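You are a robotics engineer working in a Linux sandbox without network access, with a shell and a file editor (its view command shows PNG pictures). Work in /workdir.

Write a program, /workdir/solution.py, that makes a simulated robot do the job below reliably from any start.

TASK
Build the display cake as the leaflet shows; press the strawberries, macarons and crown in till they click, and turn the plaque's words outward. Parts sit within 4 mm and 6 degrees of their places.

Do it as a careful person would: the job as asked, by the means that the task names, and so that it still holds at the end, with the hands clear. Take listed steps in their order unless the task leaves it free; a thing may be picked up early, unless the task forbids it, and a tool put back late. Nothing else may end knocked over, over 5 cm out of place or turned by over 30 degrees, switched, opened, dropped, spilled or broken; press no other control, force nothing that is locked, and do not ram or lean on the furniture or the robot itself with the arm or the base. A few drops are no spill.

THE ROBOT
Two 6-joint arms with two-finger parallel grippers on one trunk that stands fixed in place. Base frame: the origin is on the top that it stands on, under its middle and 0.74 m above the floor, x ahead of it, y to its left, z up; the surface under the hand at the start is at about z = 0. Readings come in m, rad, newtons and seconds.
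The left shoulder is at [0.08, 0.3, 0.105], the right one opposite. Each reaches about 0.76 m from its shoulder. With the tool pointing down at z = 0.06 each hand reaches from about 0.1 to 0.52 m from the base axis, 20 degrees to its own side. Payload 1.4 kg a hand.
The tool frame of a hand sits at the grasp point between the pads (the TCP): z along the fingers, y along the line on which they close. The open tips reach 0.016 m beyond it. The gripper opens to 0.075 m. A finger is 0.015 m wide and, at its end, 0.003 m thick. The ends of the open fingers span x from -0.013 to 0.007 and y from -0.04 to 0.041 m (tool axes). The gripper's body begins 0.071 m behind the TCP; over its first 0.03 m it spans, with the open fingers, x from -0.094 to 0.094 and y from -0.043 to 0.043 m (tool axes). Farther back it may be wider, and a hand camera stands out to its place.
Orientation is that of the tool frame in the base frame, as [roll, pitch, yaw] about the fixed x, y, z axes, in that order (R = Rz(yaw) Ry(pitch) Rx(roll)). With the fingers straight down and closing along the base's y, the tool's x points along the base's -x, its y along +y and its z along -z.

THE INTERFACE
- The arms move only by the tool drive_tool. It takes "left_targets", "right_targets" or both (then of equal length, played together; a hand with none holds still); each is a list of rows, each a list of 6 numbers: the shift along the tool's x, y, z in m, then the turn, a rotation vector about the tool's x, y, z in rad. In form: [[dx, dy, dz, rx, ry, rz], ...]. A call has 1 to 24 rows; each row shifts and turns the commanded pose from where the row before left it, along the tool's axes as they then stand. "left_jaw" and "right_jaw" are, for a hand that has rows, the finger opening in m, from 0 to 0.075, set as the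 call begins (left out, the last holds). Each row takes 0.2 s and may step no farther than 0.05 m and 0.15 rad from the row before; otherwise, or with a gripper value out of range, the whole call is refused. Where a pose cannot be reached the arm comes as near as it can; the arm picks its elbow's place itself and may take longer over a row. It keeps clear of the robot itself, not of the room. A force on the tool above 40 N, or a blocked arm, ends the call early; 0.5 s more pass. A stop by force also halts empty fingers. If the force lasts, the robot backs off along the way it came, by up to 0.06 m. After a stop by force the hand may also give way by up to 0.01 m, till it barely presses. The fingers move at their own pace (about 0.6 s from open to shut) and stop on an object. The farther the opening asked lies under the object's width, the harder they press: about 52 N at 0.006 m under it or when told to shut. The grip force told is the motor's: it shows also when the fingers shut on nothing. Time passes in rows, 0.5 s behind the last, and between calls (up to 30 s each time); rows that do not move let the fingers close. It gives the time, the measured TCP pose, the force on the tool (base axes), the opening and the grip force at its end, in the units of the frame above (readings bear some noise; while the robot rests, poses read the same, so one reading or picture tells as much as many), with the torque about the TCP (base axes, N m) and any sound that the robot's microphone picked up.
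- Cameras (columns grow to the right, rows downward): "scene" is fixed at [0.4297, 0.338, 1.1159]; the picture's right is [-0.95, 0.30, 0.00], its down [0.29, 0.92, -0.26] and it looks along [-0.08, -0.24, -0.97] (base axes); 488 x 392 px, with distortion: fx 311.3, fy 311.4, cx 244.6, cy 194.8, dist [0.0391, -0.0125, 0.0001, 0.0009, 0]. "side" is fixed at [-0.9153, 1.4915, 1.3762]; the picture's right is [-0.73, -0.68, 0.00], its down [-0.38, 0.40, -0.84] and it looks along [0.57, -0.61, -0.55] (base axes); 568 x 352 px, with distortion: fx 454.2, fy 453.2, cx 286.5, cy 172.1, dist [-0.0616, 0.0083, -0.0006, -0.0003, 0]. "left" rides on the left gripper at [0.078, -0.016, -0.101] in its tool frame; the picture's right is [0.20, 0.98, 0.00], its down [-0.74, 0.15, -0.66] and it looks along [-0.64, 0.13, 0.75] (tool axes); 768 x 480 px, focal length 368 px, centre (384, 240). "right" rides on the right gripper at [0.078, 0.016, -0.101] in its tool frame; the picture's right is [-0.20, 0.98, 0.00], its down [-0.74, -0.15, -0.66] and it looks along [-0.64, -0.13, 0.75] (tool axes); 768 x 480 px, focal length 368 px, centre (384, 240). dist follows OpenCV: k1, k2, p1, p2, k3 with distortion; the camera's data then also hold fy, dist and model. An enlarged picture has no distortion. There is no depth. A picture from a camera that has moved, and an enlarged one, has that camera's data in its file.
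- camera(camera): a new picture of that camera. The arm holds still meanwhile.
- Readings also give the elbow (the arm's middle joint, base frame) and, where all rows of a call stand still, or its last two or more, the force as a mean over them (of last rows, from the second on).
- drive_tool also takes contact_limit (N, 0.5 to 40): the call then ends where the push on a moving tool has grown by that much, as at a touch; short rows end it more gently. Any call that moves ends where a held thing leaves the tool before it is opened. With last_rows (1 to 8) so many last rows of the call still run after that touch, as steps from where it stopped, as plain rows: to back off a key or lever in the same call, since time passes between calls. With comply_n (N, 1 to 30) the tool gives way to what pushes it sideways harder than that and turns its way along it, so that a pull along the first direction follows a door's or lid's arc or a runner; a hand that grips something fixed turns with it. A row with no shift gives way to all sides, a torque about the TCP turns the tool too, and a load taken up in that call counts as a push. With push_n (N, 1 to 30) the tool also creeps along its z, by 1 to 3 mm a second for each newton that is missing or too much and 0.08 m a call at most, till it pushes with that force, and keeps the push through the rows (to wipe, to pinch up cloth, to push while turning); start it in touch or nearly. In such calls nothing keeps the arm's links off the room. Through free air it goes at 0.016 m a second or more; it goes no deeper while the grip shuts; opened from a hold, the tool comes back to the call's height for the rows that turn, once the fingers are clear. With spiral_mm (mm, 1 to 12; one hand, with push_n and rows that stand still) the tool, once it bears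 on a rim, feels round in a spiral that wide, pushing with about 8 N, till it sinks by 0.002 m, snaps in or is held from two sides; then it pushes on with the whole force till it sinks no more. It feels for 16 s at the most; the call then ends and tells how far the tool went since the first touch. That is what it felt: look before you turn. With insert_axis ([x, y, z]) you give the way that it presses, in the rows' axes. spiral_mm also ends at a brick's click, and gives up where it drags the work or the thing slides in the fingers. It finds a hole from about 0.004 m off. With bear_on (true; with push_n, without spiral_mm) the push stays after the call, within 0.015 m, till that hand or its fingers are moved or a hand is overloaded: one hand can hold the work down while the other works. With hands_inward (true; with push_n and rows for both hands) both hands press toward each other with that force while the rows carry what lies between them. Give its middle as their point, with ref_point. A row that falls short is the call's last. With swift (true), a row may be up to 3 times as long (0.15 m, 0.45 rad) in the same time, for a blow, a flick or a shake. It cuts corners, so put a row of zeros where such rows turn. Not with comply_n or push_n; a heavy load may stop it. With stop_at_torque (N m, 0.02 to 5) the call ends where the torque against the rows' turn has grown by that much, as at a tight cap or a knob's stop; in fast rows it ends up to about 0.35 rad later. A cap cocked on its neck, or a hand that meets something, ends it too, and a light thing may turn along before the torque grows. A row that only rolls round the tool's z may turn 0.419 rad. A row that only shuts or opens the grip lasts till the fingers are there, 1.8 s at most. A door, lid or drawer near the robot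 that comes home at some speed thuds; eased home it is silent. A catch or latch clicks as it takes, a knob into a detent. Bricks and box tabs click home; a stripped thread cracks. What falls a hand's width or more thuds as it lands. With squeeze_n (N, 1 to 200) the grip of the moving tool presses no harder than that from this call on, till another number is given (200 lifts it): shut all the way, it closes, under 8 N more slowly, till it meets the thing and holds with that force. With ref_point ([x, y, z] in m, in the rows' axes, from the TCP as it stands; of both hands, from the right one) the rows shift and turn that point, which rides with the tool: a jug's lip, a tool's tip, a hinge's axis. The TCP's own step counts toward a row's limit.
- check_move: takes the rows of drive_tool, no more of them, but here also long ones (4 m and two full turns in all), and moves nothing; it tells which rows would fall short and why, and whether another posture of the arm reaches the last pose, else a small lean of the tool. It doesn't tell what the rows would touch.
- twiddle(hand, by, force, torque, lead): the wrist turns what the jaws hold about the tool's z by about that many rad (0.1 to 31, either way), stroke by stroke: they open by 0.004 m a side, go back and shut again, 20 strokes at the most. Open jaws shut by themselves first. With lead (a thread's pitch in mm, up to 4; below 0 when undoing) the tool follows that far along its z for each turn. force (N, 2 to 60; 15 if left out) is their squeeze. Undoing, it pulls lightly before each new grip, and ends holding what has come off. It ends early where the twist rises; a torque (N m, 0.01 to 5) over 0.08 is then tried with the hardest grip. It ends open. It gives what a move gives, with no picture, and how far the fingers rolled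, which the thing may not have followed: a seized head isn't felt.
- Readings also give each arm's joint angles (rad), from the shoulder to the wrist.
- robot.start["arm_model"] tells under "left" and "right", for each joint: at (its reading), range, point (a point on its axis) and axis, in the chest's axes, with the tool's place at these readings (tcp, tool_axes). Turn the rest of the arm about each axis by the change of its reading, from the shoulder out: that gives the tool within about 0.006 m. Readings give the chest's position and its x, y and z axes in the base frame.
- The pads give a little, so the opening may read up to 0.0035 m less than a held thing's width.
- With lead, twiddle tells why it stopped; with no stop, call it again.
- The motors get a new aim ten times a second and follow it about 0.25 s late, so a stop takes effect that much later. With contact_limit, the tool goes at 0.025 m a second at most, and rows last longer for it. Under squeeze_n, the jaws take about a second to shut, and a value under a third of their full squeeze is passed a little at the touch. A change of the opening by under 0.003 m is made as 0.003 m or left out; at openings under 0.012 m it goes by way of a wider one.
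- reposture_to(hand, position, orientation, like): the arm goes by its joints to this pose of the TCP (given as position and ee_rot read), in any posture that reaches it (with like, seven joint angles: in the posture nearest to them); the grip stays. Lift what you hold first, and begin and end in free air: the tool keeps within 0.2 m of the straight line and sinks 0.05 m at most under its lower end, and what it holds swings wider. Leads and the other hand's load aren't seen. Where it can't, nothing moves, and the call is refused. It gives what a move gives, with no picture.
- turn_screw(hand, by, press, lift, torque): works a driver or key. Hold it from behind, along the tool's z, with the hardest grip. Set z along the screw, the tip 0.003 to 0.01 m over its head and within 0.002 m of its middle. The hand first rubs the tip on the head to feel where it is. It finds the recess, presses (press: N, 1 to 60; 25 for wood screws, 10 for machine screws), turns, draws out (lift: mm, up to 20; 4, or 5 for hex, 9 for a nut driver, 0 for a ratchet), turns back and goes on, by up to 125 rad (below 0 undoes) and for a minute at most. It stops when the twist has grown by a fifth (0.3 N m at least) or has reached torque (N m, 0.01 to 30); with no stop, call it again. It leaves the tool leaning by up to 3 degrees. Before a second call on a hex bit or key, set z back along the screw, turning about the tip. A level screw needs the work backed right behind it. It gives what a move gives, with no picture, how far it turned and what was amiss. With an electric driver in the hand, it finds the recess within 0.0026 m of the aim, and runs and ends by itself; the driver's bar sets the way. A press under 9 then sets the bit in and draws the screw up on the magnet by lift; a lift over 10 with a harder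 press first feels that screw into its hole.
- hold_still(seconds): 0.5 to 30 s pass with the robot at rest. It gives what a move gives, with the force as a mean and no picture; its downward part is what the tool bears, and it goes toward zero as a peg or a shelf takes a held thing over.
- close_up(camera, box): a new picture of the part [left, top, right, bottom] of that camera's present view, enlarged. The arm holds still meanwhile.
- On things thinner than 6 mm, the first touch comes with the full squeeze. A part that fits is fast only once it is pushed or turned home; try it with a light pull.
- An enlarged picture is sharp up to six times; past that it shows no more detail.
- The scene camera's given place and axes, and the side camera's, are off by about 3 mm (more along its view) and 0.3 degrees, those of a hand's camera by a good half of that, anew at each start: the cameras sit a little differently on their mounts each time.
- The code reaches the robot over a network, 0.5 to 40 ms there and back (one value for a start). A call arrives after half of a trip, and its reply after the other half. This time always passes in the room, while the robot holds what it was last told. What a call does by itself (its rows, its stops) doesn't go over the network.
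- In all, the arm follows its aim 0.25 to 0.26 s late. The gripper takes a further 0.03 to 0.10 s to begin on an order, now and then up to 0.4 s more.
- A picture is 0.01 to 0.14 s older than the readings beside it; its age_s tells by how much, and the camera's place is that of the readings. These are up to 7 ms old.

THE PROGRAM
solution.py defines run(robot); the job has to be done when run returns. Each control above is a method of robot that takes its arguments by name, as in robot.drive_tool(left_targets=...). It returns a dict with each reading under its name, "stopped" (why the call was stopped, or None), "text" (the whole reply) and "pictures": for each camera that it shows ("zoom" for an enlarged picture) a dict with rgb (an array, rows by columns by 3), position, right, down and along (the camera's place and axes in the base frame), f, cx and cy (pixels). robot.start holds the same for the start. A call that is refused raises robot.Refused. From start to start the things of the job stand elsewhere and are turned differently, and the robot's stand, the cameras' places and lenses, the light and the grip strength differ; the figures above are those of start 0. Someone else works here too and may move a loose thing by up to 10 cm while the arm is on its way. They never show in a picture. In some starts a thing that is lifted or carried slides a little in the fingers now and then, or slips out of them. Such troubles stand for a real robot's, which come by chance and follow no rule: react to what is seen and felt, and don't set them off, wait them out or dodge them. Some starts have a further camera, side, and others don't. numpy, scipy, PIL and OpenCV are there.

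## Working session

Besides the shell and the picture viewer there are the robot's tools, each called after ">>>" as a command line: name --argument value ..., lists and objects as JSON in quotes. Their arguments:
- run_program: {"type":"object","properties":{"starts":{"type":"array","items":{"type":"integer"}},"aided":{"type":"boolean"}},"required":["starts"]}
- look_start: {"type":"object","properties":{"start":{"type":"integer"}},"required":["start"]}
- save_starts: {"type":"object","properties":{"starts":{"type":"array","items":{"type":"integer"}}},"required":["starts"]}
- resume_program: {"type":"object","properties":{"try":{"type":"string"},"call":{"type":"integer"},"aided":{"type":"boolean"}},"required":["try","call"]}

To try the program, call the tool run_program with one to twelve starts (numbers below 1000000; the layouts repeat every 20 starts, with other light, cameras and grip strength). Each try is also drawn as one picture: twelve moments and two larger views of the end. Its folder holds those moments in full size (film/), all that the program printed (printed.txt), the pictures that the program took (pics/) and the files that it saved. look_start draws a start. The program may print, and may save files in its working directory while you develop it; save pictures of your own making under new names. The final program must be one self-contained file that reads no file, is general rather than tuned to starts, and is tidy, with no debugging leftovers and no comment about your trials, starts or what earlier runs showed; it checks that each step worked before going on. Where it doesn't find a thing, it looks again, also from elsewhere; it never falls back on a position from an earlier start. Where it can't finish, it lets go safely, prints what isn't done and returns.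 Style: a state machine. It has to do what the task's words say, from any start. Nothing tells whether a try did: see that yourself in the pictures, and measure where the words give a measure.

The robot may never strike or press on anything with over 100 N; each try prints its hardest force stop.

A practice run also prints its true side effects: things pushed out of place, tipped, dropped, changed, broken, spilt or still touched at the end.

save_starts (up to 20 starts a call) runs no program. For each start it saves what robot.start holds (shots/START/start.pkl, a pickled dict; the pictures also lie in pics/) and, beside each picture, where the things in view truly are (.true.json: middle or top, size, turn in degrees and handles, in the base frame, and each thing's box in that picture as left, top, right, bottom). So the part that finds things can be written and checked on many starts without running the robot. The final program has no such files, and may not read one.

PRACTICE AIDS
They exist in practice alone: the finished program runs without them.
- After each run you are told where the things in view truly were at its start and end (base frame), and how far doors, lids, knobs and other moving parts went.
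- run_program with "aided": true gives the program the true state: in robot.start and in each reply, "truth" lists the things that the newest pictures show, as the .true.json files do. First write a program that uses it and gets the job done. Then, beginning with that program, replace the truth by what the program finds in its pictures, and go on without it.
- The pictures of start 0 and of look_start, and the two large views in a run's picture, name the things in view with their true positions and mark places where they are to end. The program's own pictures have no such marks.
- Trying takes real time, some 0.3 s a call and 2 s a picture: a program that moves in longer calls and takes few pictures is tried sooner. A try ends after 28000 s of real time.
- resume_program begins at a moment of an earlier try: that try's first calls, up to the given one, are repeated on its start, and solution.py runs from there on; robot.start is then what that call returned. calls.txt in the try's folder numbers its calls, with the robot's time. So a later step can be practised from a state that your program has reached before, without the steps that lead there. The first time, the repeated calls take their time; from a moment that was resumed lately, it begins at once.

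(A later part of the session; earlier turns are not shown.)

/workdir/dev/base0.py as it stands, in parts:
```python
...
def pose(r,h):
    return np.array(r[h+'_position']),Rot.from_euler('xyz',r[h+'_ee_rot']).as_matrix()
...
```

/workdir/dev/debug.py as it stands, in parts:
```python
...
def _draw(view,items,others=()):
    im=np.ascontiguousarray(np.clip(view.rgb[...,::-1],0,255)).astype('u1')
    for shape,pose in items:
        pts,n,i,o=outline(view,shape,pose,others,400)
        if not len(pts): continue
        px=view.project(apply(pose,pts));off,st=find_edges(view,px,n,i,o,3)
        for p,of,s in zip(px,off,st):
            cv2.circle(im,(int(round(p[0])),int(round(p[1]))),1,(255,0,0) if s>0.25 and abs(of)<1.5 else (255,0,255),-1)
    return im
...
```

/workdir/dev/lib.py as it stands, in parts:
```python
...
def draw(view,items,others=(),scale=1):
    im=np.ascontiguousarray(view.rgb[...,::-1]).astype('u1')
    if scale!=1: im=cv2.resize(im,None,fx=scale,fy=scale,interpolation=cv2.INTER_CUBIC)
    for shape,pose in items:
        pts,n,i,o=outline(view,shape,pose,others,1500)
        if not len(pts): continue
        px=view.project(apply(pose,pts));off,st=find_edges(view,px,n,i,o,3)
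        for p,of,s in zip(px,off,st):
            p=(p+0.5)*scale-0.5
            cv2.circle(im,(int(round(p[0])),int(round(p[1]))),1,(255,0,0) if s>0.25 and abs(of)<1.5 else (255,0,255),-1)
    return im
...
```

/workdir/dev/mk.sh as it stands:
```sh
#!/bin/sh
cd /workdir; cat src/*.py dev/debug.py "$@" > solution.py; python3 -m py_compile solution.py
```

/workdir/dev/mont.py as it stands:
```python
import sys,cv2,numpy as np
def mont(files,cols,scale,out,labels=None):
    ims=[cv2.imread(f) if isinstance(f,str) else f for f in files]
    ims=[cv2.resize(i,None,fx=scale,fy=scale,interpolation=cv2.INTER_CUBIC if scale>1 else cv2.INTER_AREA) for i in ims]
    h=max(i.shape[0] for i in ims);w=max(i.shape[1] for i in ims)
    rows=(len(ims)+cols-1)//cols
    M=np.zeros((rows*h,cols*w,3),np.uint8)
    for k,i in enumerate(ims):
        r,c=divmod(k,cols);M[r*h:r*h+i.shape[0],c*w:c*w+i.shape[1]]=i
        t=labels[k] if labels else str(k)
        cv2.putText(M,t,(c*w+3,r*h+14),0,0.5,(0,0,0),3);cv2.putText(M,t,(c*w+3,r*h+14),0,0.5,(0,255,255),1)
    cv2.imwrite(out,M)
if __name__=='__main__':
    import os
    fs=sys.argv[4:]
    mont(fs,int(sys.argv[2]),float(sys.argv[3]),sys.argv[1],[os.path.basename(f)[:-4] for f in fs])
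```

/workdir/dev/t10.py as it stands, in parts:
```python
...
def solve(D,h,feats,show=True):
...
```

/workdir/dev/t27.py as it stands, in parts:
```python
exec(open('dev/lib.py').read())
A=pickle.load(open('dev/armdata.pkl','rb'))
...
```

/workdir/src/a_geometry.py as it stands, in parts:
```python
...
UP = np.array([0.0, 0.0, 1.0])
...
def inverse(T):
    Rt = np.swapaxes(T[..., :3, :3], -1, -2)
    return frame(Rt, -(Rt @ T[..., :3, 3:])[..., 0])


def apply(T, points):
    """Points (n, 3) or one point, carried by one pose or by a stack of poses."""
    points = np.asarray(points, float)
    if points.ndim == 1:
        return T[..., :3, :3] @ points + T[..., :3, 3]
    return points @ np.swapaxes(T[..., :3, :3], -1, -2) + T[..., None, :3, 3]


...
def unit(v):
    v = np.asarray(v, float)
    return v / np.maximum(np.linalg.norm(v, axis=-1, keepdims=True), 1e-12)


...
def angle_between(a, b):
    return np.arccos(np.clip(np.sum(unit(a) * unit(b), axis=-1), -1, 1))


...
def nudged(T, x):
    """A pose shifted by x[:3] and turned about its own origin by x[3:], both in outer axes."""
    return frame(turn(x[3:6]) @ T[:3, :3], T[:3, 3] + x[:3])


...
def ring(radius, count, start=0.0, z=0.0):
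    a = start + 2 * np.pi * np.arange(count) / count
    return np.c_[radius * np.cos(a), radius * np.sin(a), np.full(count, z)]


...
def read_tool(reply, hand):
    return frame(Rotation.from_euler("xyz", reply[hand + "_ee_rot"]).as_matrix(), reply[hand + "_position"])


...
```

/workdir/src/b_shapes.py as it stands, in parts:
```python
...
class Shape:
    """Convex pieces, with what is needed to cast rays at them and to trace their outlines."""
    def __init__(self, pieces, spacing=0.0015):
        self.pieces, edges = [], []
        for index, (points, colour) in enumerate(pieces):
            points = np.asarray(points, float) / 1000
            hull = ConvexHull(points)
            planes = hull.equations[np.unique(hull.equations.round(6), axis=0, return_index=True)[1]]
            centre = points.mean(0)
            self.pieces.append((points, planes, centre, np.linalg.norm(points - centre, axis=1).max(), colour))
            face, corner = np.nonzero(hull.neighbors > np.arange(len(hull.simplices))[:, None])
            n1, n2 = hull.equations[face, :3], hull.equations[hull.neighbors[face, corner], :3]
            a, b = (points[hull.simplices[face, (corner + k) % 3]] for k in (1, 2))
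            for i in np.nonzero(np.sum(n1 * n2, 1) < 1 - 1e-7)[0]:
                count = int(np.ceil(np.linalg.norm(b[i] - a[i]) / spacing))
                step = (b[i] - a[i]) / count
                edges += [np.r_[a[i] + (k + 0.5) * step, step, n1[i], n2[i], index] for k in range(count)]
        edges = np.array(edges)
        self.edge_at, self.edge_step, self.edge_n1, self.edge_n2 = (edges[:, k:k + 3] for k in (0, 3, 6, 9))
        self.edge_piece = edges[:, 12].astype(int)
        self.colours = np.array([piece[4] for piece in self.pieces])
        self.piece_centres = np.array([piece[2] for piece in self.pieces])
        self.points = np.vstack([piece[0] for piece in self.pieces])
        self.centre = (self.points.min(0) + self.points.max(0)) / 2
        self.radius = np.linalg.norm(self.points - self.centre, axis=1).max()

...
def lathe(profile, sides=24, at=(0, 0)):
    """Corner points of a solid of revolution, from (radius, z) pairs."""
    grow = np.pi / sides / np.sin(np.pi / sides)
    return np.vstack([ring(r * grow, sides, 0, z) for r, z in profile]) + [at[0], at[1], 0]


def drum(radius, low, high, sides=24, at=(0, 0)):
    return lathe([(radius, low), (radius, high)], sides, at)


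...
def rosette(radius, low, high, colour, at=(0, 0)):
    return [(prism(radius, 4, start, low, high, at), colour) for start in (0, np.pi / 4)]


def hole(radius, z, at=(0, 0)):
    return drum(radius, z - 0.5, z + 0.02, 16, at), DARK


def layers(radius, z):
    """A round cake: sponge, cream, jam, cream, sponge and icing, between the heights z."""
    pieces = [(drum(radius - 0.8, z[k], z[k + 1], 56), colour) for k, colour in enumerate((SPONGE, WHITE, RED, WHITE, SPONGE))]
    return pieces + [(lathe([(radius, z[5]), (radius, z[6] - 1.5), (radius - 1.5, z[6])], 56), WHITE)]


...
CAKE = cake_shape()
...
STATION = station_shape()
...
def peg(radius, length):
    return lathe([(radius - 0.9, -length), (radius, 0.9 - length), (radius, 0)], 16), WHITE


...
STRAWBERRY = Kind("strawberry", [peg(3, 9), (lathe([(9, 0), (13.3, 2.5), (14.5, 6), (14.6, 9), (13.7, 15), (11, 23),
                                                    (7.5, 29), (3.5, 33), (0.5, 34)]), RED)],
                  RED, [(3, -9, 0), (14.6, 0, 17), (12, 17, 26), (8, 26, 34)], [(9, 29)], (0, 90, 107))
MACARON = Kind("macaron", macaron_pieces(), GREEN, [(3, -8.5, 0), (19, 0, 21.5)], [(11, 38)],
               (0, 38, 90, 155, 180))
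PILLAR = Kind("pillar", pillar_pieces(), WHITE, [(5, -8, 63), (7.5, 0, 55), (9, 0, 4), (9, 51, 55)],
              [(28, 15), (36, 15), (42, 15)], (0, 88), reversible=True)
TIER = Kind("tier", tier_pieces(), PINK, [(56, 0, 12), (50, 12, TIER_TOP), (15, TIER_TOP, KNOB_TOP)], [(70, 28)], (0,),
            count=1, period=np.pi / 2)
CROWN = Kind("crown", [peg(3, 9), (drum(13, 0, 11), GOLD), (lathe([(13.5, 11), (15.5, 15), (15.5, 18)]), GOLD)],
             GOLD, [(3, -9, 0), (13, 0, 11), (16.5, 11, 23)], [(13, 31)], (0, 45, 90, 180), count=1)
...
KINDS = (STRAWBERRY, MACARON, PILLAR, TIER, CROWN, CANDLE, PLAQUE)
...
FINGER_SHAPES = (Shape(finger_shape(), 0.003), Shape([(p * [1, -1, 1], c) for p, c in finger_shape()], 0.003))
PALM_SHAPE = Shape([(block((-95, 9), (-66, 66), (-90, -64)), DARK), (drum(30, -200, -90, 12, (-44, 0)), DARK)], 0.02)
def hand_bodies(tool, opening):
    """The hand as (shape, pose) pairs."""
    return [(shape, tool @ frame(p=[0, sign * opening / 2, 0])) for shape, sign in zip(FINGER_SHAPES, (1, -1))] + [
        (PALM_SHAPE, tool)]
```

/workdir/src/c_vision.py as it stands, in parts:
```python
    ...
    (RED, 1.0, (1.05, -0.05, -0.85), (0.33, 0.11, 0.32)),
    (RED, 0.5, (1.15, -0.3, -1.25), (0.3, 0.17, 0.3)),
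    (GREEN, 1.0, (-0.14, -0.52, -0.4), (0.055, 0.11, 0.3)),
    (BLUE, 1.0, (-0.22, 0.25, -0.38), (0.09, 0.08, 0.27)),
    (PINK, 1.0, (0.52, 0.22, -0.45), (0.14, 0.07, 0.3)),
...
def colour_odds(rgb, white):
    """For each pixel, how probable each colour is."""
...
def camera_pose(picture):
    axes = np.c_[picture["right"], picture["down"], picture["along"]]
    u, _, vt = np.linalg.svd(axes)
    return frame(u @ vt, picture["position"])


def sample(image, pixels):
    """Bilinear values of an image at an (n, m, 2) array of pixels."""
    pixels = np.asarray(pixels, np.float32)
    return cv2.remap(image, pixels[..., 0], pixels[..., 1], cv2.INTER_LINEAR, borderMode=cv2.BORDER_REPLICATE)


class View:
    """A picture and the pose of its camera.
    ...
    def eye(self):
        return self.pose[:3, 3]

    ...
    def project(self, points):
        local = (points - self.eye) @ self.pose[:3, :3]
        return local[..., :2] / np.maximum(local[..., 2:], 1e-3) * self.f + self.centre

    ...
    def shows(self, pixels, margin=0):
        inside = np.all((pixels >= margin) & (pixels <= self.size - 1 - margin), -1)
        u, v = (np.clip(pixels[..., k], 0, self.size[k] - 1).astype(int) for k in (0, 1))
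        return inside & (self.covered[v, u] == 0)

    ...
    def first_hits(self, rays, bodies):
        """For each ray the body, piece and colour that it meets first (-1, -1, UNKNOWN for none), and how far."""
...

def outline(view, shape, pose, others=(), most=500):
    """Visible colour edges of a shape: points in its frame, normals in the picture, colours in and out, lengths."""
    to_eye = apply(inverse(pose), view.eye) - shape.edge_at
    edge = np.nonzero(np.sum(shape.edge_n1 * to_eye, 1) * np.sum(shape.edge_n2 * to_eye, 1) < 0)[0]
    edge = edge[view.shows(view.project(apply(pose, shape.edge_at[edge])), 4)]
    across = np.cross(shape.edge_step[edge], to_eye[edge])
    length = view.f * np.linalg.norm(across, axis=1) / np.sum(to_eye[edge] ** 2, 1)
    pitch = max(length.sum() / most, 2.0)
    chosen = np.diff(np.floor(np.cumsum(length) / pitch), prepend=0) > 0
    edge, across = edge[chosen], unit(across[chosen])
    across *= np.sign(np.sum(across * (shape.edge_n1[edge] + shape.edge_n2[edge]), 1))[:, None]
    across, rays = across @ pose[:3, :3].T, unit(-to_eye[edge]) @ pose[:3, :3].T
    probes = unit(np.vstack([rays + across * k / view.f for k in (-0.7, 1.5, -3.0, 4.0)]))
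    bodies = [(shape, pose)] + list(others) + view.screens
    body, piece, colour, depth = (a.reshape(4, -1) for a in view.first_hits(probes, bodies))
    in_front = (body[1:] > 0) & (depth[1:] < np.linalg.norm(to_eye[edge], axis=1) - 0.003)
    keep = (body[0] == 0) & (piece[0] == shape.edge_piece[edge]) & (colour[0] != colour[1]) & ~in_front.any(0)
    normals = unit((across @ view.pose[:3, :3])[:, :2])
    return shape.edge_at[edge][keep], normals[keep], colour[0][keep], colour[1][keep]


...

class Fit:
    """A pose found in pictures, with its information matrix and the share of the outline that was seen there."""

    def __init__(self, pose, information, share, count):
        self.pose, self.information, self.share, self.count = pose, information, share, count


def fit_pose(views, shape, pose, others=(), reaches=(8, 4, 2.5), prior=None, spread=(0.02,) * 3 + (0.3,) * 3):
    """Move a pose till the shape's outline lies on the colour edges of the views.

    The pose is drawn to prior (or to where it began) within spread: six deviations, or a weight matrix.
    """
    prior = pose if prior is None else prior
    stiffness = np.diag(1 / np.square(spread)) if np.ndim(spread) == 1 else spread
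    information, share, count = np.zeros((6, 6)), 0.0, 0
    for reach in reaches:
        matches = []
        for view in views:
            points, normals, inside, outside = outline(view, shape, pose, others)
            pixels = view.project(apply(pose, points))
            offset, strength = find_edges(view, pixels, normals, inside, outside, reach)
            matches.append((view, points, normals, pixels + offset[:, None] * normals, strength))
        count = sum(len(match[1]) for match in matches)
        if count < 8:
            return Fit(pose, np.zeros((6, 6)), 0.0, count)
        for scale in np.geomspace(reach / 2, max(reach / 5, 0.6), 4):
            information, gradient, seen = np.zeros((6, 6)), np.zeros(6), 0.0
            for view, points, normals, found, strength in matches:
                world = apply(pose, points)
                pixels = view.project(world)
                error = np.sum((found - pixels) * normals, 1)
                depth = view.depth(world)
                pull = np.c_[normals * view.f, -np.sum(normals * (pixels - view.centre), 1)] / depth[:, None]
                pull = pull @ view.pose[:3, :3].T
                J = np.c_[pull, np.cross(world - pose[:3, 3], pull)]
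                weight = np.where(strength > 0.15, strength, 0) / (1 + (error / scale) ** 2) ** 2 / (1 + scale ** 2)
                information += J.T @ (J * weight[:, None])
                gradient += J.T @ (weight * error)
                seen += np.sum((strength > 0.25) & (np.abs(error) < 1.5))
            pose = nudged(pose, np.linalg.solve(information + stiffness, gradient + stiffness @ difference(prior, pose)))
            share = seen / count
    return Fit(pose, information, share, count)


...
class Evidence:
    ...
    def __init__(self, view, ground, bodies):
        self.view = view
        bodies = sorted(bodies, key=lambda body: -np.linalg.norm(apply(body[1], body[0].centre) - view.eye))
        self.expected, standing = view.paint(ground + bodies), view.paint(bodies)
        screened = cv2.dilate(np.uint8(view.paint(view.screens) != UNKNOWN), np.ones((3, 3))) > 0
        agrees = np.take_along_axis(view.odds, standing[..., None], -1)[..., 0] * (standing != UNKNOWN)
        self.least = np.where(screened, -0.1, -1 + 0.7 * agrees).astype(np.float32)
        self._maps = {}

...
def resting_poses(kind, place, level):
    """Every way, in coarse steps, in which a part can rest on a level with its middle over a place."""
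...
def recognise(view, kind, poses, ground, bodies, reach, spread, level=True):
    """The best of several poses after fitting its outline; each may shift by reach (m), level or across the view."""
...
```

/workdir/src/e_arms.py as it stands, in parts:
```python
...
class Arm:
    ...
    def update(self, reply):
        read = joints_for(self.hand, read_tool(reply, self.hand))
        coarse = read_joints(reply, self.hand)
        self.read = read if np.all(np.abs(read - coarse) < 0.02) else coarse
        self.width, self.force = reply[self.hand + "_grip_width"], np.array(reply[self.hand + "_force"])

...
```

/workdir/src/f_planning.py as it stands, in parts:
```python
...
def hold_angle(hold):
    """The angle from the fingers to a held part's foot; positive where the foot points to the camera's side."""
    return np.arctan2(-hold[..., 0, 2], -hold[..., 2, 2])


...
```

View /workdir/view/a.png

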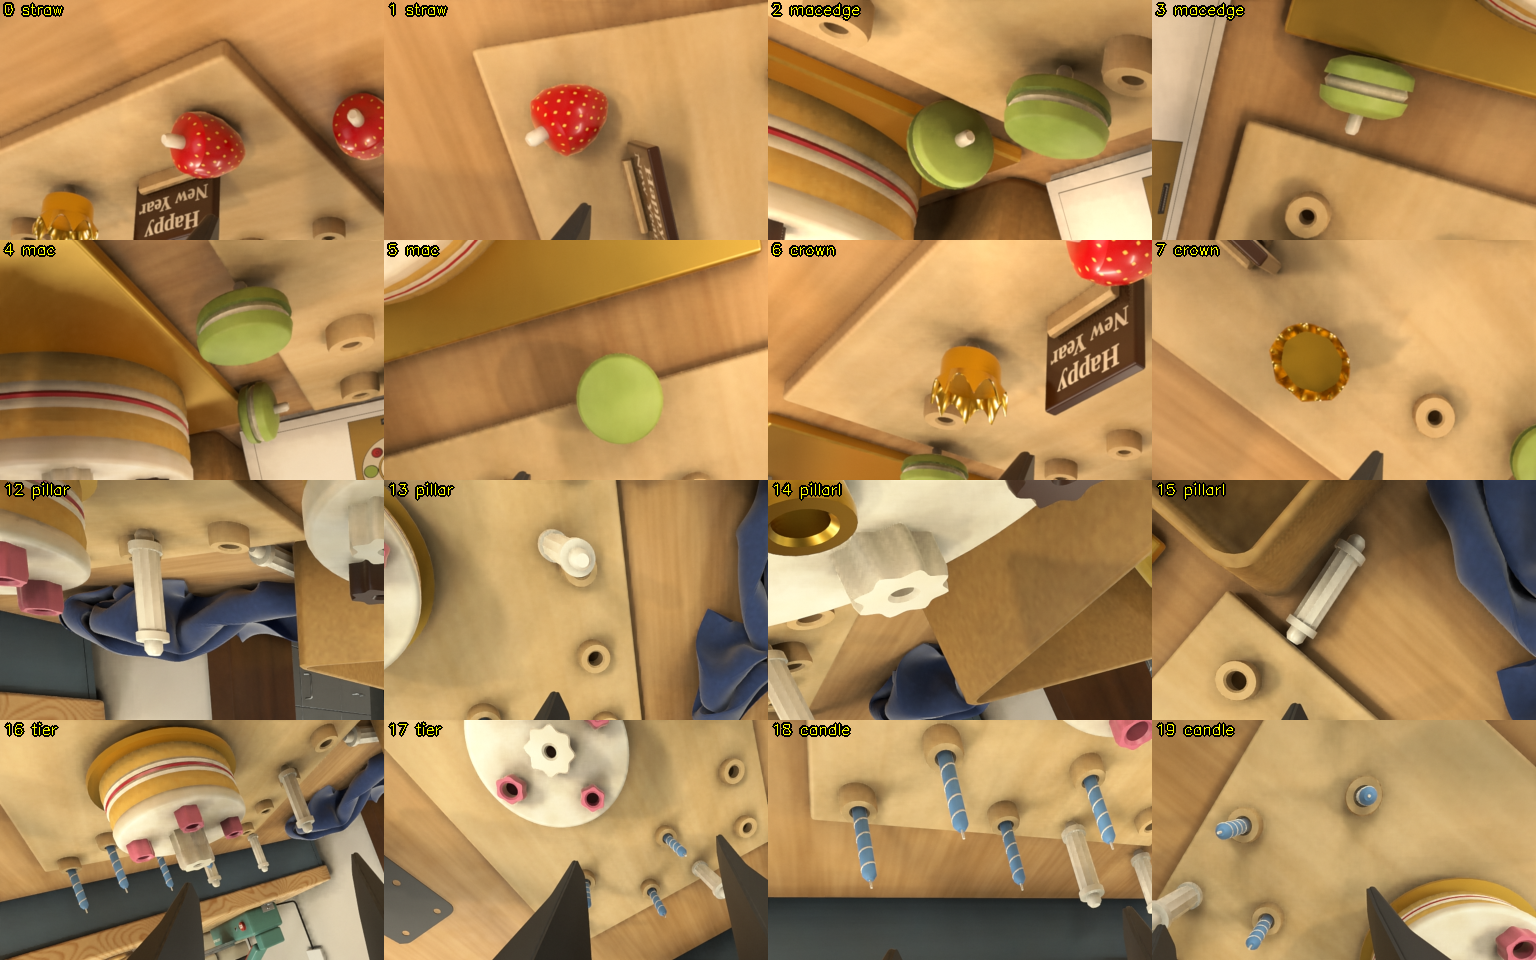

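```bash
cd /workdir && cp -r src src_v1 && python3 - <<'E'
import re
p='src/b_shapes.py';s=open(p).read()
s=s.replace("""        self.edge_piece = edges[:, 12].astype(int)
""","""        self.edge_piece = edges[:, 12].astype(int)
        self.edge_sharp = np.sum(self.edge_n1 * self.edge_n2, 1) < 0.85
""")
open(p,'w').write(s)
p='src/c_vision.py';s=open(p).read()
a=s.index('def outline(');b=s.index('class Fit:')
s=s[:a]+'''def outline(view, shape, pose, others=(), creases=False, most=500):
    """Visible edges of a shape: points in its frame, normals in the picture, and the colours inside and outside.

    With creases, edges that have the same colour on both sides are included.
    """
    to_eye = apply(inverse(pose), view.eye) - shape.edge_at
    facing = np.array([np.sum(normal * unit(to_eye), 1) for normal in (shape.edge_n1, shape.edge_n2)])
    edge = np.nonzero((facing[0] * facing[1] < 0) | (creases & shape.edge_sharp & (facing.min(0) > 0.15)))[0]
    edge = edge[view.shows(view.project(apply(pose, shape.edge_at[edge])), 4)]
    across = np.cross(shape.edge_step[edge], to_eye[edge])
    length = view.f * np.linalg.norm(across, axis=1) / np.sum(to_eye[edge] ** 2, 1)
    pitch = max(length.sum() / most, 2.0)
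    chosen = np.diff(np.floor(np.cumsum(length) / pitch), prepend=0) > 0
    edge, across = edge[chosen], unit(across[chosen])
    across *= np.where(np.sum(across * (shape.edge_n1[edge] + shape.edge_n2[edge]), 1) < 0, -1, 1)[:, None]
    across, rays = across @ pose[:3, :3].T, unit(-to_eye[edge]) @ pose[:3, :3].T
    probes = unit(np.vstack([rays + across * k / view.f for k in (-0.7, 1.5, -3.0, 4.0)]))
    bodies = [(shape, pose)] + list(others) + view.screens
    body, piece, colour, depth = (a.reshape(4, -1) for a in view.first_hits(probes, bodies))
    nearer = np.linalg.norm(to_eye[edge], axis=1) - depth
    keep = (body[0] == 0) & (piece[0] == shape.edge_piece[edge]) & ~((body[1:] > 0) & (nearer[1:] > 0.003)).any(0)
    folded = (facing.min(0)[edge] > 0) & (body[1] == 0) & (piece[1] == piece[0])
    keep &= (colour[0] != colour[1]) | (creases & (folded | (nearer[1] < -0.004)))
    normals = unit((across @ view.pose[:3, :3])[:, :2])
    return shape.edge_at[edge][keep], normals[keep], colour[0][keep], colour[1][keep]


def step_sizes(values, at, span):
    """Along axis 1: the mean of span values before each index in at, less the mean of span values after it."""
    total = np.concatenate([np.zeros_like(values[:, :1]), np.cumsum(values, 1)], 1)
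    return (total[:, at] - total[:, at - span] - total[:, at + span + 1] + total[:, at + 1]) / span


def find_edges(view, pixels, normals, inside, outside, reach):
    """Along each normal, the offset of the best edge, and its strength: up to 1 with the right colours, else 0.5."""
    if not len(pixels):
        return np.zeros(0), np.zeros(0)
    step = max(0.5, reach / 16)
    half, span = int(round(reach / step)), max(int(round(2.5 / step)), 2)
    along = np.arange(-half - span, half + span + 1) * step
    line = pixels[:, None] + along[:, None] * normals[:, None]
    tangent = normals[:, None, ::-1] * [1, -1]
    rgb = sum(sample(view.rgb, line + k * tangent) for k in (-1, 0, 1)) / 3
    odds = colour_odds(rgb, view.white)
    rows, at = np.arange(len(pixels)), np.arange(span, span + 2 * half + 1)
    inner, outer = odds[rows, :, inside], odds[rows, :, outside] * (outside != UNKNOWN)[:, None]
    drop = np.clip(step_sizes(inner - 0.5 * outer, at, span), -0.5, 1) * (inside != outside)[:, None]
    jump = np.linalg.norm(step_sizes(rgb, at, span), axis=-1)
    score = 0.6 * drop * np.minimum(jump / 15, 1) + 0.5 * jump ** 2 / (jump ** 2 + 18 ** 2) * (jump + 60) / (jump + 90)
    best = np.argmax(score * (1 - 0.35 * (along[at] / reach) ** 2), 1)
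    window = at[best][:, None] + np.arange(-span, span + 1)
    colours = rgb[rows[:, None], window]
    slope = np.maximum(np.einsum("nkc,nc->nk", np.diff(colours, axis=1), colours[:, -1] - colours[:, 0]), 0) ** 2 + 1e-9
    return np.sum(slope * (along[window][:, 1:] - step / 2), 1) / slope.sum(1), np.clip(score[rows, best], 0, 1)


'''+s[b:]
s=s.replace("points, normals, inside, outside = outline(view, shape, pose, others)\n","points, normals, inside, outside = outline(view, shape, pose, others, creases and reach < 5)\n")
s=s.replace("spread=(0.02,) * 3 + (0.3,) * 3):\n    \"\"\"Move","spread=(0.02,) * 3 + (0.3,) * 3,\n             creases=False):\n    \"\"\"Move")
s=s.replace("np.where(strength > 0.15, strength, 0)","np.where(strength > 0.08, strength, 0)")
s=s.replace("seen += np.sum((strength > 0.25) & (np.abs(error) < 1.5))","seen += np.sum(np.minimum(strength / 0.4, 1) * (np.abs(error) < 1.2))")
s=s.replace("""    (RED, 0.5, (1.15, -0.3, -1.25), (0.3, 0.17, 0.3)),
""","""    (RED, 0.5, (1.15, -0.3, -1.25), (0.3, 0.17, 0.3)),
    (RED, 0.5, (1.2, 0.0, -1.9), (0.4, 0.15, 0.4)),
""")
s=s.replace("self.least = np.where(screened, -0.1, -1 + 0.7 * agrees).astype(np.float32)","self.least = np.where(screened, -0.1, -1 + 0.7 * np.maximum(agrees, view.odds[..., DARK])).astype(np.float32)")
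open(p,'w').write(s)
for p in ('dev/lib.py','dev/debug.py'):
    s=open(p).read();s=s.replace("outline(view,shape,pose,others,1500)","outline(view,shape,pose,others,shape.radius<0.1,1500)").replace("outline(view,shape,pose,others,400)","outline(view,shape,pose,others,shape.radius<0.1,400)").replace("s>0.25 and abs(of)<1.5","s>0.15 and abs(of)<1.2")
    open(p,'w').write(s)
E
cat >> dev/lib.py <<'E'
def shapes():
    S={k.name:k.shape for k in KINDS};S.update(cake=CAKE,station=STATION,f0=FINGER_SHAPES[0],f1=FINGER_SHAPES[1],palm=PALM_SHAPE);return S
def load(path):
    if not path.endswith('.pkl'): path=glob.glob(path+'*.pkl')[0]
    d=pickle.load(open(path,'rb'));S=shapes()
    v=View(dict(rgb=d['rgb'],f=d['f'],cx=d['centre'][0]+0.5,cy=d['centre'][1]+0.5),d['pose'],d['white'],[(S[n],T) for n,T in d['screens']])
    v.covered=np.unpackbits(d['covered'])[:v.covered.size].reshape(v.covered.shape)
    d['view']=v;d['bodies']=[(S[n],T) for n,T in d['bodies']]
    if d['items']: d['name'],d['pose']=d['items'][0];d['kind']={k.name:k for k in KINDS}.get(d['name'])
    return d
def bundle(make,x0,sx,obs,rounds=6,reaches=(6,4,3,2.5,2.5,2.5),verbose=True):
    """obs: list of [view,pose]; make(x)->pieces"""
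    x=np.array(x0,float);sx=np.array(sx,float)
    for r in range(rounds):
        sh=Shape(make(x),0.0008);alt=[Shape(make(x+0.01*e),0.0008) for e in np.eye(len(x))]
        H=np.diag(1/sx**2);g=(np.array(x0)-x)/sx**2;shares=[]
        for o in obs:
            v=o[0];f=fit_pose([v],sh,o[1],reaches=(reaches[r],reaches[r]),creases=True,spread=(0.01,)*3+(0.2,)*3);o[1]=f.pose;shares.append(f.share)
            pts,n,i,out=outline(v,sh,o[1],(),True,900);W=apply(o[1],pts);px=v.project(W);off,st=find_edges(v,px,n,i,out,reaches[r])
            w=np.where(st>0.08,st,0)/(1+(off/(reaches[r]/2.5))**2)**2
            from scipy.spatial import cKDTree
            # derivative: move points with nearest hull vertices
            d,j=cKDTree(sh.points).query(pts,2);wt=1/(d+1e-5);wt/=wt.sum(1,keepdims=True)
            Jx=np.stack([np.sum((v.project(apply(o[1],pts+np.einsum('nk,nkc->nc',wt,(a.points-sh.points)[j])))-px)*n,1)/0.01 for a in alt],1)
            Jp=np.stack([np.sum((v.project(apply(nudged(o[1],e*1e-5),pts))-px)*n,1)/1e-5 for e in np.eye(6)],1)
            A=Jp.T@(Jp*w[:,None])+np.diag([1e4]*3+[25]*3);B=Jx.T@(Jp*w[:,None]);K=B@np.linalg.inv(A)
            H+=Jx.T@(Jx*w[:,None])-K@B.T;g+=Jx.T@(w*off)-K@(Jp.T@(w*off))
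        x=x+np.linalg.solve(H,g)
        if verbose and r in(0,rounds-1): print(x.round(2),np.round(shares,2))
    print('sd',np.sqrt(np.diag(np.linalg.inv(H))).round(2))
    return x,Shape(make(x),0.0008)
E
cat > dev/t26.py <<'E'
exec(open('dev/lib.py').read())
def make(x):
    return [peg(x[0],x[1]),(lathe([(x[2],0),(x[3],3),(x[4],6),(x[5],9),(x[6],13),(x[7],18),(x[8],23),(x[9],28),(x[10],31.5),(x[11],43-x[1])],32),RED)]
x0=[3,9,12.8,14,14.7,15,14.5,13,11,8.3,5.8,4];sx=[.3,.5,1,1,1,.02,1,1,1,1,1,1]
obs=[];sh=Shape(make(x0))
for n in ('12/d001','12/d002','12/d004','12/d006','12/d007','18/d001','18/d002'):
    d=load('runs/009_start'+n);v=d['view'];P=d['pose']
    if n in('12/d002','12/d004'): P=load('runs/009_start12/d002')['extra']['prior']
    w=v.window(apply(P,STRAWBERRY.shape.centre),0.028,260)
    P=fit_pose([w],sh,P,reaches=(12,8,5,4,4),creases=True,spread=(0.004,)*3+(0.1,)*3).pose
    obs.append([w,P])
obs=obs[1:]
x,sh=bundle(make,x0,sx,obs)
for v,P in obs: print(P[:3,3]*1000,np.degrees(hold_angle(P)),np.degrees(angle_between(P[:3,2],UP)))
mont([draw(v,[(sh,P)],scale=1.8) for v,P in obs],3,1,'view/a.png')
E
python3 dev/t26.py
```

```text
[ 3.05  9.26 12.72 13.87 14.7  15.01 14.8  13.25 11.22  8.35  5.75  4.05] [0.64 0.57 0.49 0.45 0.69 0.46]
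[ 3.07  9.39 12.52 13.71 14.55 15.01 14.93 13.79 11.51  8.67  5.58  4.07] [0.78 0.75 0.71 0.54 0.6  0.43]
sd [0.03 0.05 0.09 0.08 0.07 0.02 0.07 0.07 0.07 0.08 0.09 0.06]
[-11.9545   0.3073  14.3225] -70.21361166969902 109.78631131200362
[-11.5732   0.4592  14.2049] -69.89621559114575 110.10378437348162
[390.6205 418.8637  14.3611] 57.68894311880322 98.33795931760174
[ 5.6909  0.6385 14.9947] 71.21648564646507 108.78347150960315
[165.5933 204.1163  12.5012] -79.67862841964633 98.50137052258492
[ 5.1102  0.0486 15.4006] 75.69247210964672 104.30667432099838
```

View /workdir/view/a.png

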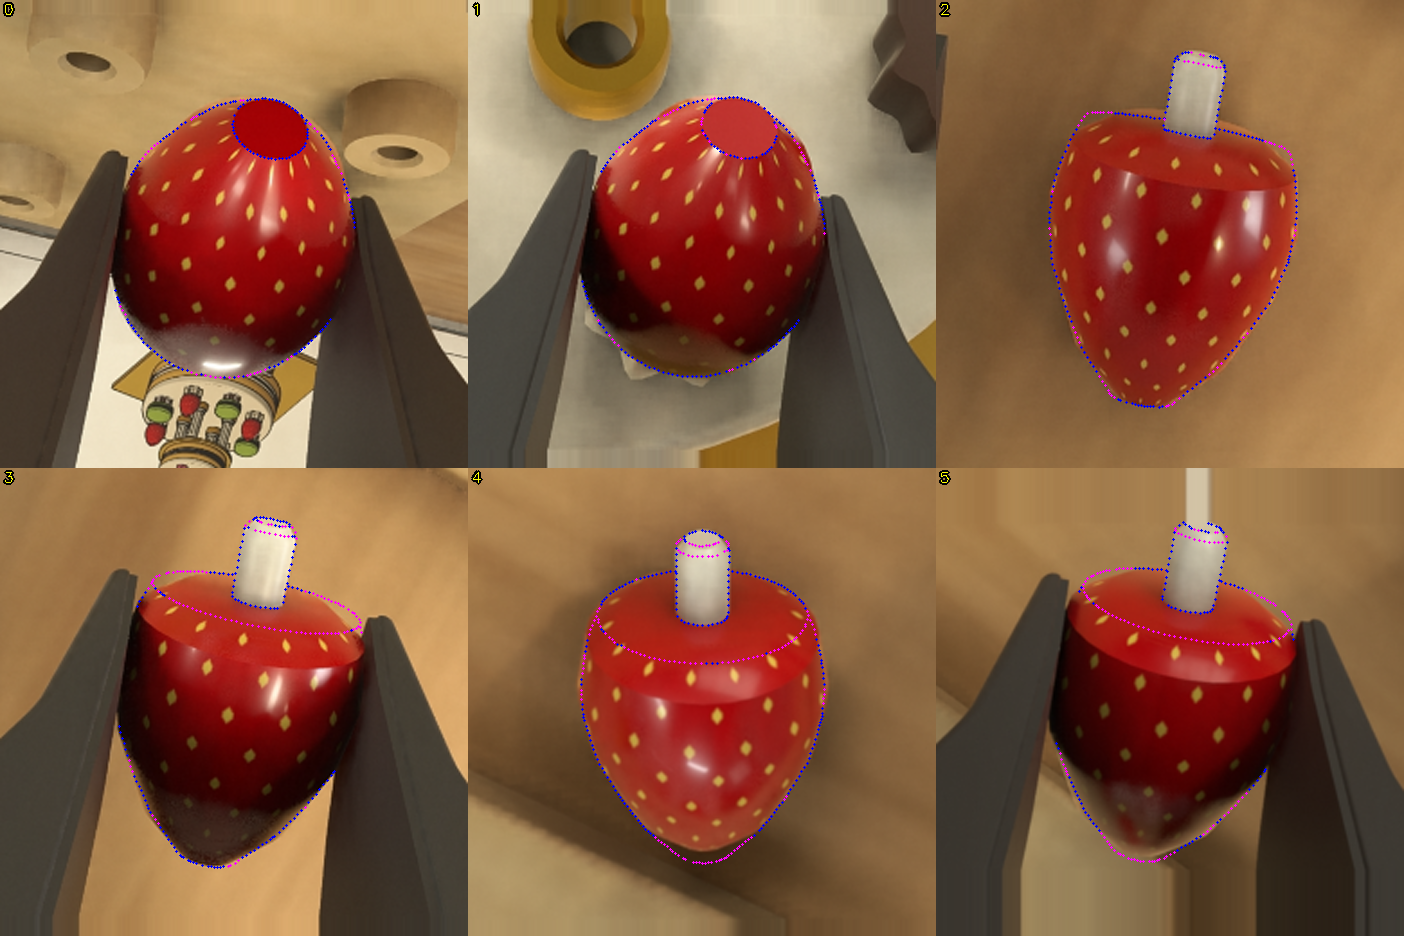

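```bash
cd /workdir && sed -i 's/self.edge_n2, 1) < 0.85/self.edge_n2, 1) < 0.68/' src/b_shapes.py && cat > dev/t26.py <<'E'
exec(open('dev/lib.py').read())
def make(x):
    return [peg(x[0],x[1]),(lathe([(x[2],0),(x[3],x[4]),(x[5],x[6]),(x[7],x[8]),(x[9],x[10]),(x[11],43-x[1])],32),RED)]
x0=[3,9,9,13.2,3,15,11,13.3,19.5,9,28,4];sx=[.3,.5,1,1,1,.02,1.5,1,1.5,1,1.5,1]
obs=[];sh=Shape(make(x0))
for n in ('12/d001','12/d002','12/d004','12/d006','12/d007','18/d001','18/d002'):
    d=load('runs/009_start'+n);v=d['view'];P=d['pose']
    if n in('12/d002','12/d004'): P=load('runs/009_start12/d002')['extra']['prior']
    w=v.window(apply(P,STRAWBERRY.shape.centre),0.028,260)
    P=fit_pose([w],sh,P,reaches=(12,8,5,4,4),creases=True,spread=(0.004,)*3+(0.1,)*3).pose
    obs.append([w,P])
obs=obs[1:]
x,sh=bundle(make,x0,sx,obs,8,(6,4,4,4,3,2.5,2.5,2.5))
for v,P in obs: print(P[:3,3]*1000,np.degrees(hold_angle(P)),np.degrees(angle_between(P[:3,2],UP)))
mont([draw(v,[(sh,P)],scale=1.3) for v,P in obs],3,1,'view/a.png')
E
python3 dev/t26.py
```

```text
[ 2.99  9.03  9.09 13.37  2.96 15.   10.53 13.54 18.93  9.5  27.42  4.02] [0.57 0.68 0.8  0.83 0.84 0.6 ]
[ 3.    8.97  8.96 13.44  3.04 14.99 10.15 13.79 18.05  9.64 27.68  4.02] [0.74 0.77 0.94 0.96 0.95 0.76]
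sd [0.02 0.06 0.13 0.06 0.09 0.02 0.22 0.09 0.23 0.1  0.17 0.05]
[-11.8814   0.1598  13.3254] -70.52876694678875 109.47104878361283
[-11.2903   0.2159  12.8944] -70.17494391594576 109.82492218474447
[390.9971 418.8518  18.6112] 40.76268268637569 105.78683323233417
[ 7.2149  0.3454 12.8468] 75.56604015989842 104.43393402036253
[163.5779 202.3647  19.6944] -69.72895759784043 106.79848627389131
[ 6.3133 -0.1673 14.0248] 82.61070194657937 97.38817426748811
```

View /workdir/view/a.png

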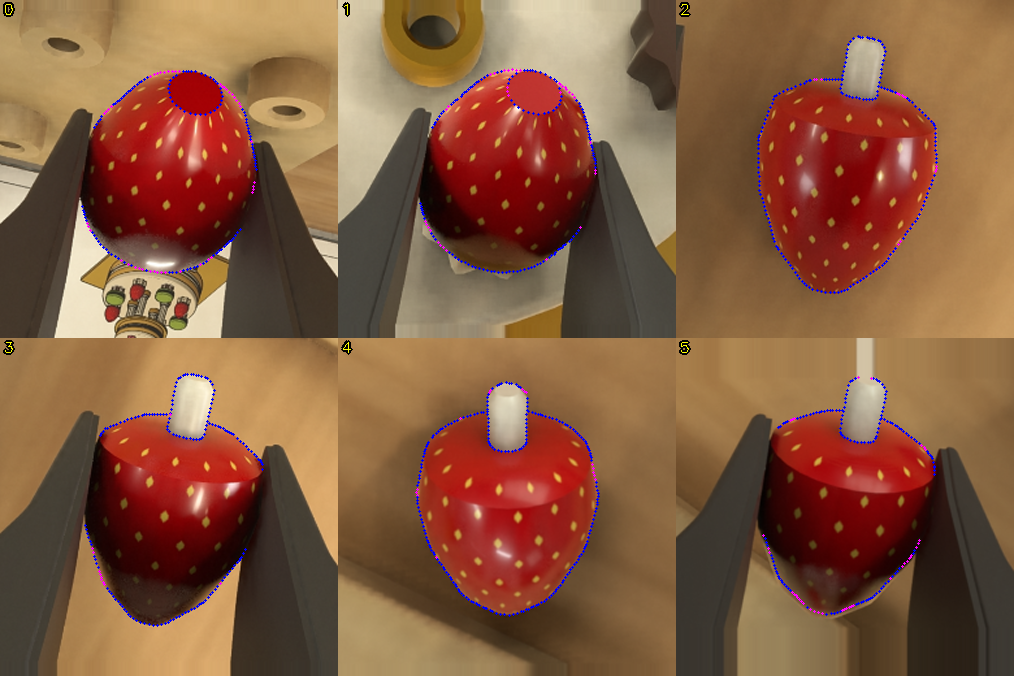

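```bash
cd /workdir && cat > dev/t27.py <<'E'
exec(open('dev/lib.py').read())
data,tr,m=pickle.load(open('runs/008_start8/geo.pkl','rb'))
def views_of(names,kind,n=260):
    obs=[]
    for d in data:
        if d['name'] not in names: continue
        h=d['hand'];white=np.array([250,225,180.]) if h=='left' else np.array([250,243,203.])
        v=View(d['zoom'],camera_pose(d['zoom']),white,hand_bodies(read_tool(d['reply'],h),0.075))
        lv=0.01 if d['name'] not in('macedge','pillarl','mac') else 0
        s=recognise(v,kind,resting_poses(kind,d['X'],lv),[],[],0.03,(0.02,)*3+(0.3,)*3)
        if s is None or s.quality<0.15: continue
        obs.append([v.window(apply(s.pose,kind.shape.centre),kind.shape.radius*1.25,n),s.pose])
    return obs
if __name__=='__main__':
  ims=[]
  def mac(x):
    shell=lathe([(x[0],0),(x[1],x[2]),(x[3],x[4])],32);H=30-x[6]
    return [peg(3,x[6]),(shell,GREEN),(drum(x[5],x[4],H-x[4],32),WHITE),(shell*[1,1,-1]+[0,0,H],GREEN)]
  obs=views_of(('mac','macedge'),MACARON,200)
  x,sh=bundle(mac,[13,19,4.5,18.5,8,17,9],[2,.02,1.5,1,1,1,.3],obs,8,(6,4,4,4,3,2.5,2.5,2.5))
  ims+=[draw(v,[(sh,P)],scale=1.9) for v,P in obs];print([tilt for tilt in [np.degrees(angle_between(P[:3,2],UP)).round() for v,P in obs]])
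  def pil(x):
    L=71-2*x[0];lower=[(lathe([(x[1]-x[2],-x[0]),(x[1],x[2]-x[0]),(x[1],0)],16),WHITE),(drum(9,0,x[3]),WHITE)]
    return lower+[(drum(x[4],x[3],L-x[3],16),WHITE)]+[(p*[1,1,-1]+[0,0,L],c) for p,c in lower]
  obs=views_of(('pillar','pillarl'),PILLAR)
  x,sh=bundle(pil,[8,5,1.5,4,7.2],[1,.5,1,1,1],obs,8,(6,4,4,4,3,2.5,2.5,2.5))
  ims+=[draw(v,[(sh,P)],scale=1.46) for v,P in obs]
  def tier(x):
    return [(drum(56,x[0],x[1],48),GOLD)]+layers(x[2],(x[1],x[3],x[4],x[5],x[6],x[7],x[8]))+rosette(x[9],x[8],81,WHITE)+[hole(3.2,81)]+[(drum(x[10],x[8],x[11],12,at),PINK) for at in ring(x[12],4,np.pi/4)]
  obs=views_of(('tier',),TIER,380)
  x,sh=bundle(tier,[9,12,50,23,26.5,28.5,32,43,52,15,8.6,66,35],[2,2,1,2,2,2,2,2,2,1,1,2,1],obs,8,(8,6,4,4,3,2.5,2.5,2.5))
  ims+=[draw(v,[(sh,P)]) for v,P in obs]
  obs=views_of(('crown',),CROWN,380);ims+=[draw(v,[(CROWN.shape,P)]) for v,P in obs]
  mont(ims,4,1,'view/a.png')
E
python3 dev/t27.py
```

```text
[12.84 19.01  4.18 19.03  8.09 17.19  8.88] [0.64 0.7  0.45 1.  ]
[12.98 19.    3.   20.17  8.04 17.57  8.93] [0.7  0.7  0.68 0.9 ]
sd [0.21 0.02 0.06 0.05 0.05 0.09 0.08]
[np.float64(87.0), np.float64(89.0), np.float64(3.0), np.float64(3.0)]
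[8.16 5.   2.06 4.31 7.41] [0.16 0.97 0.22 0.83]
[8.01 5.15 2.16 4.55 7.45] [0.2  0.62 0.17 0.97]
sd [0.17 0.09 0.21 0.21 0.13]
[ 9.   12.   50.87 23.   26.5  28.5  32.   43.   51.15 14.62  8.18 66.39 35.61] [0.75]
[ 9.   12.   50.44 23.   26.5  28.5  32.   43.   52.36 14.33  7.97 66.22 35.83] [0.83]
sd [2.   2.   0.7  2.   2.   2.   2.   2.   1.61 0.26 0.16 1.4  0.52]
```

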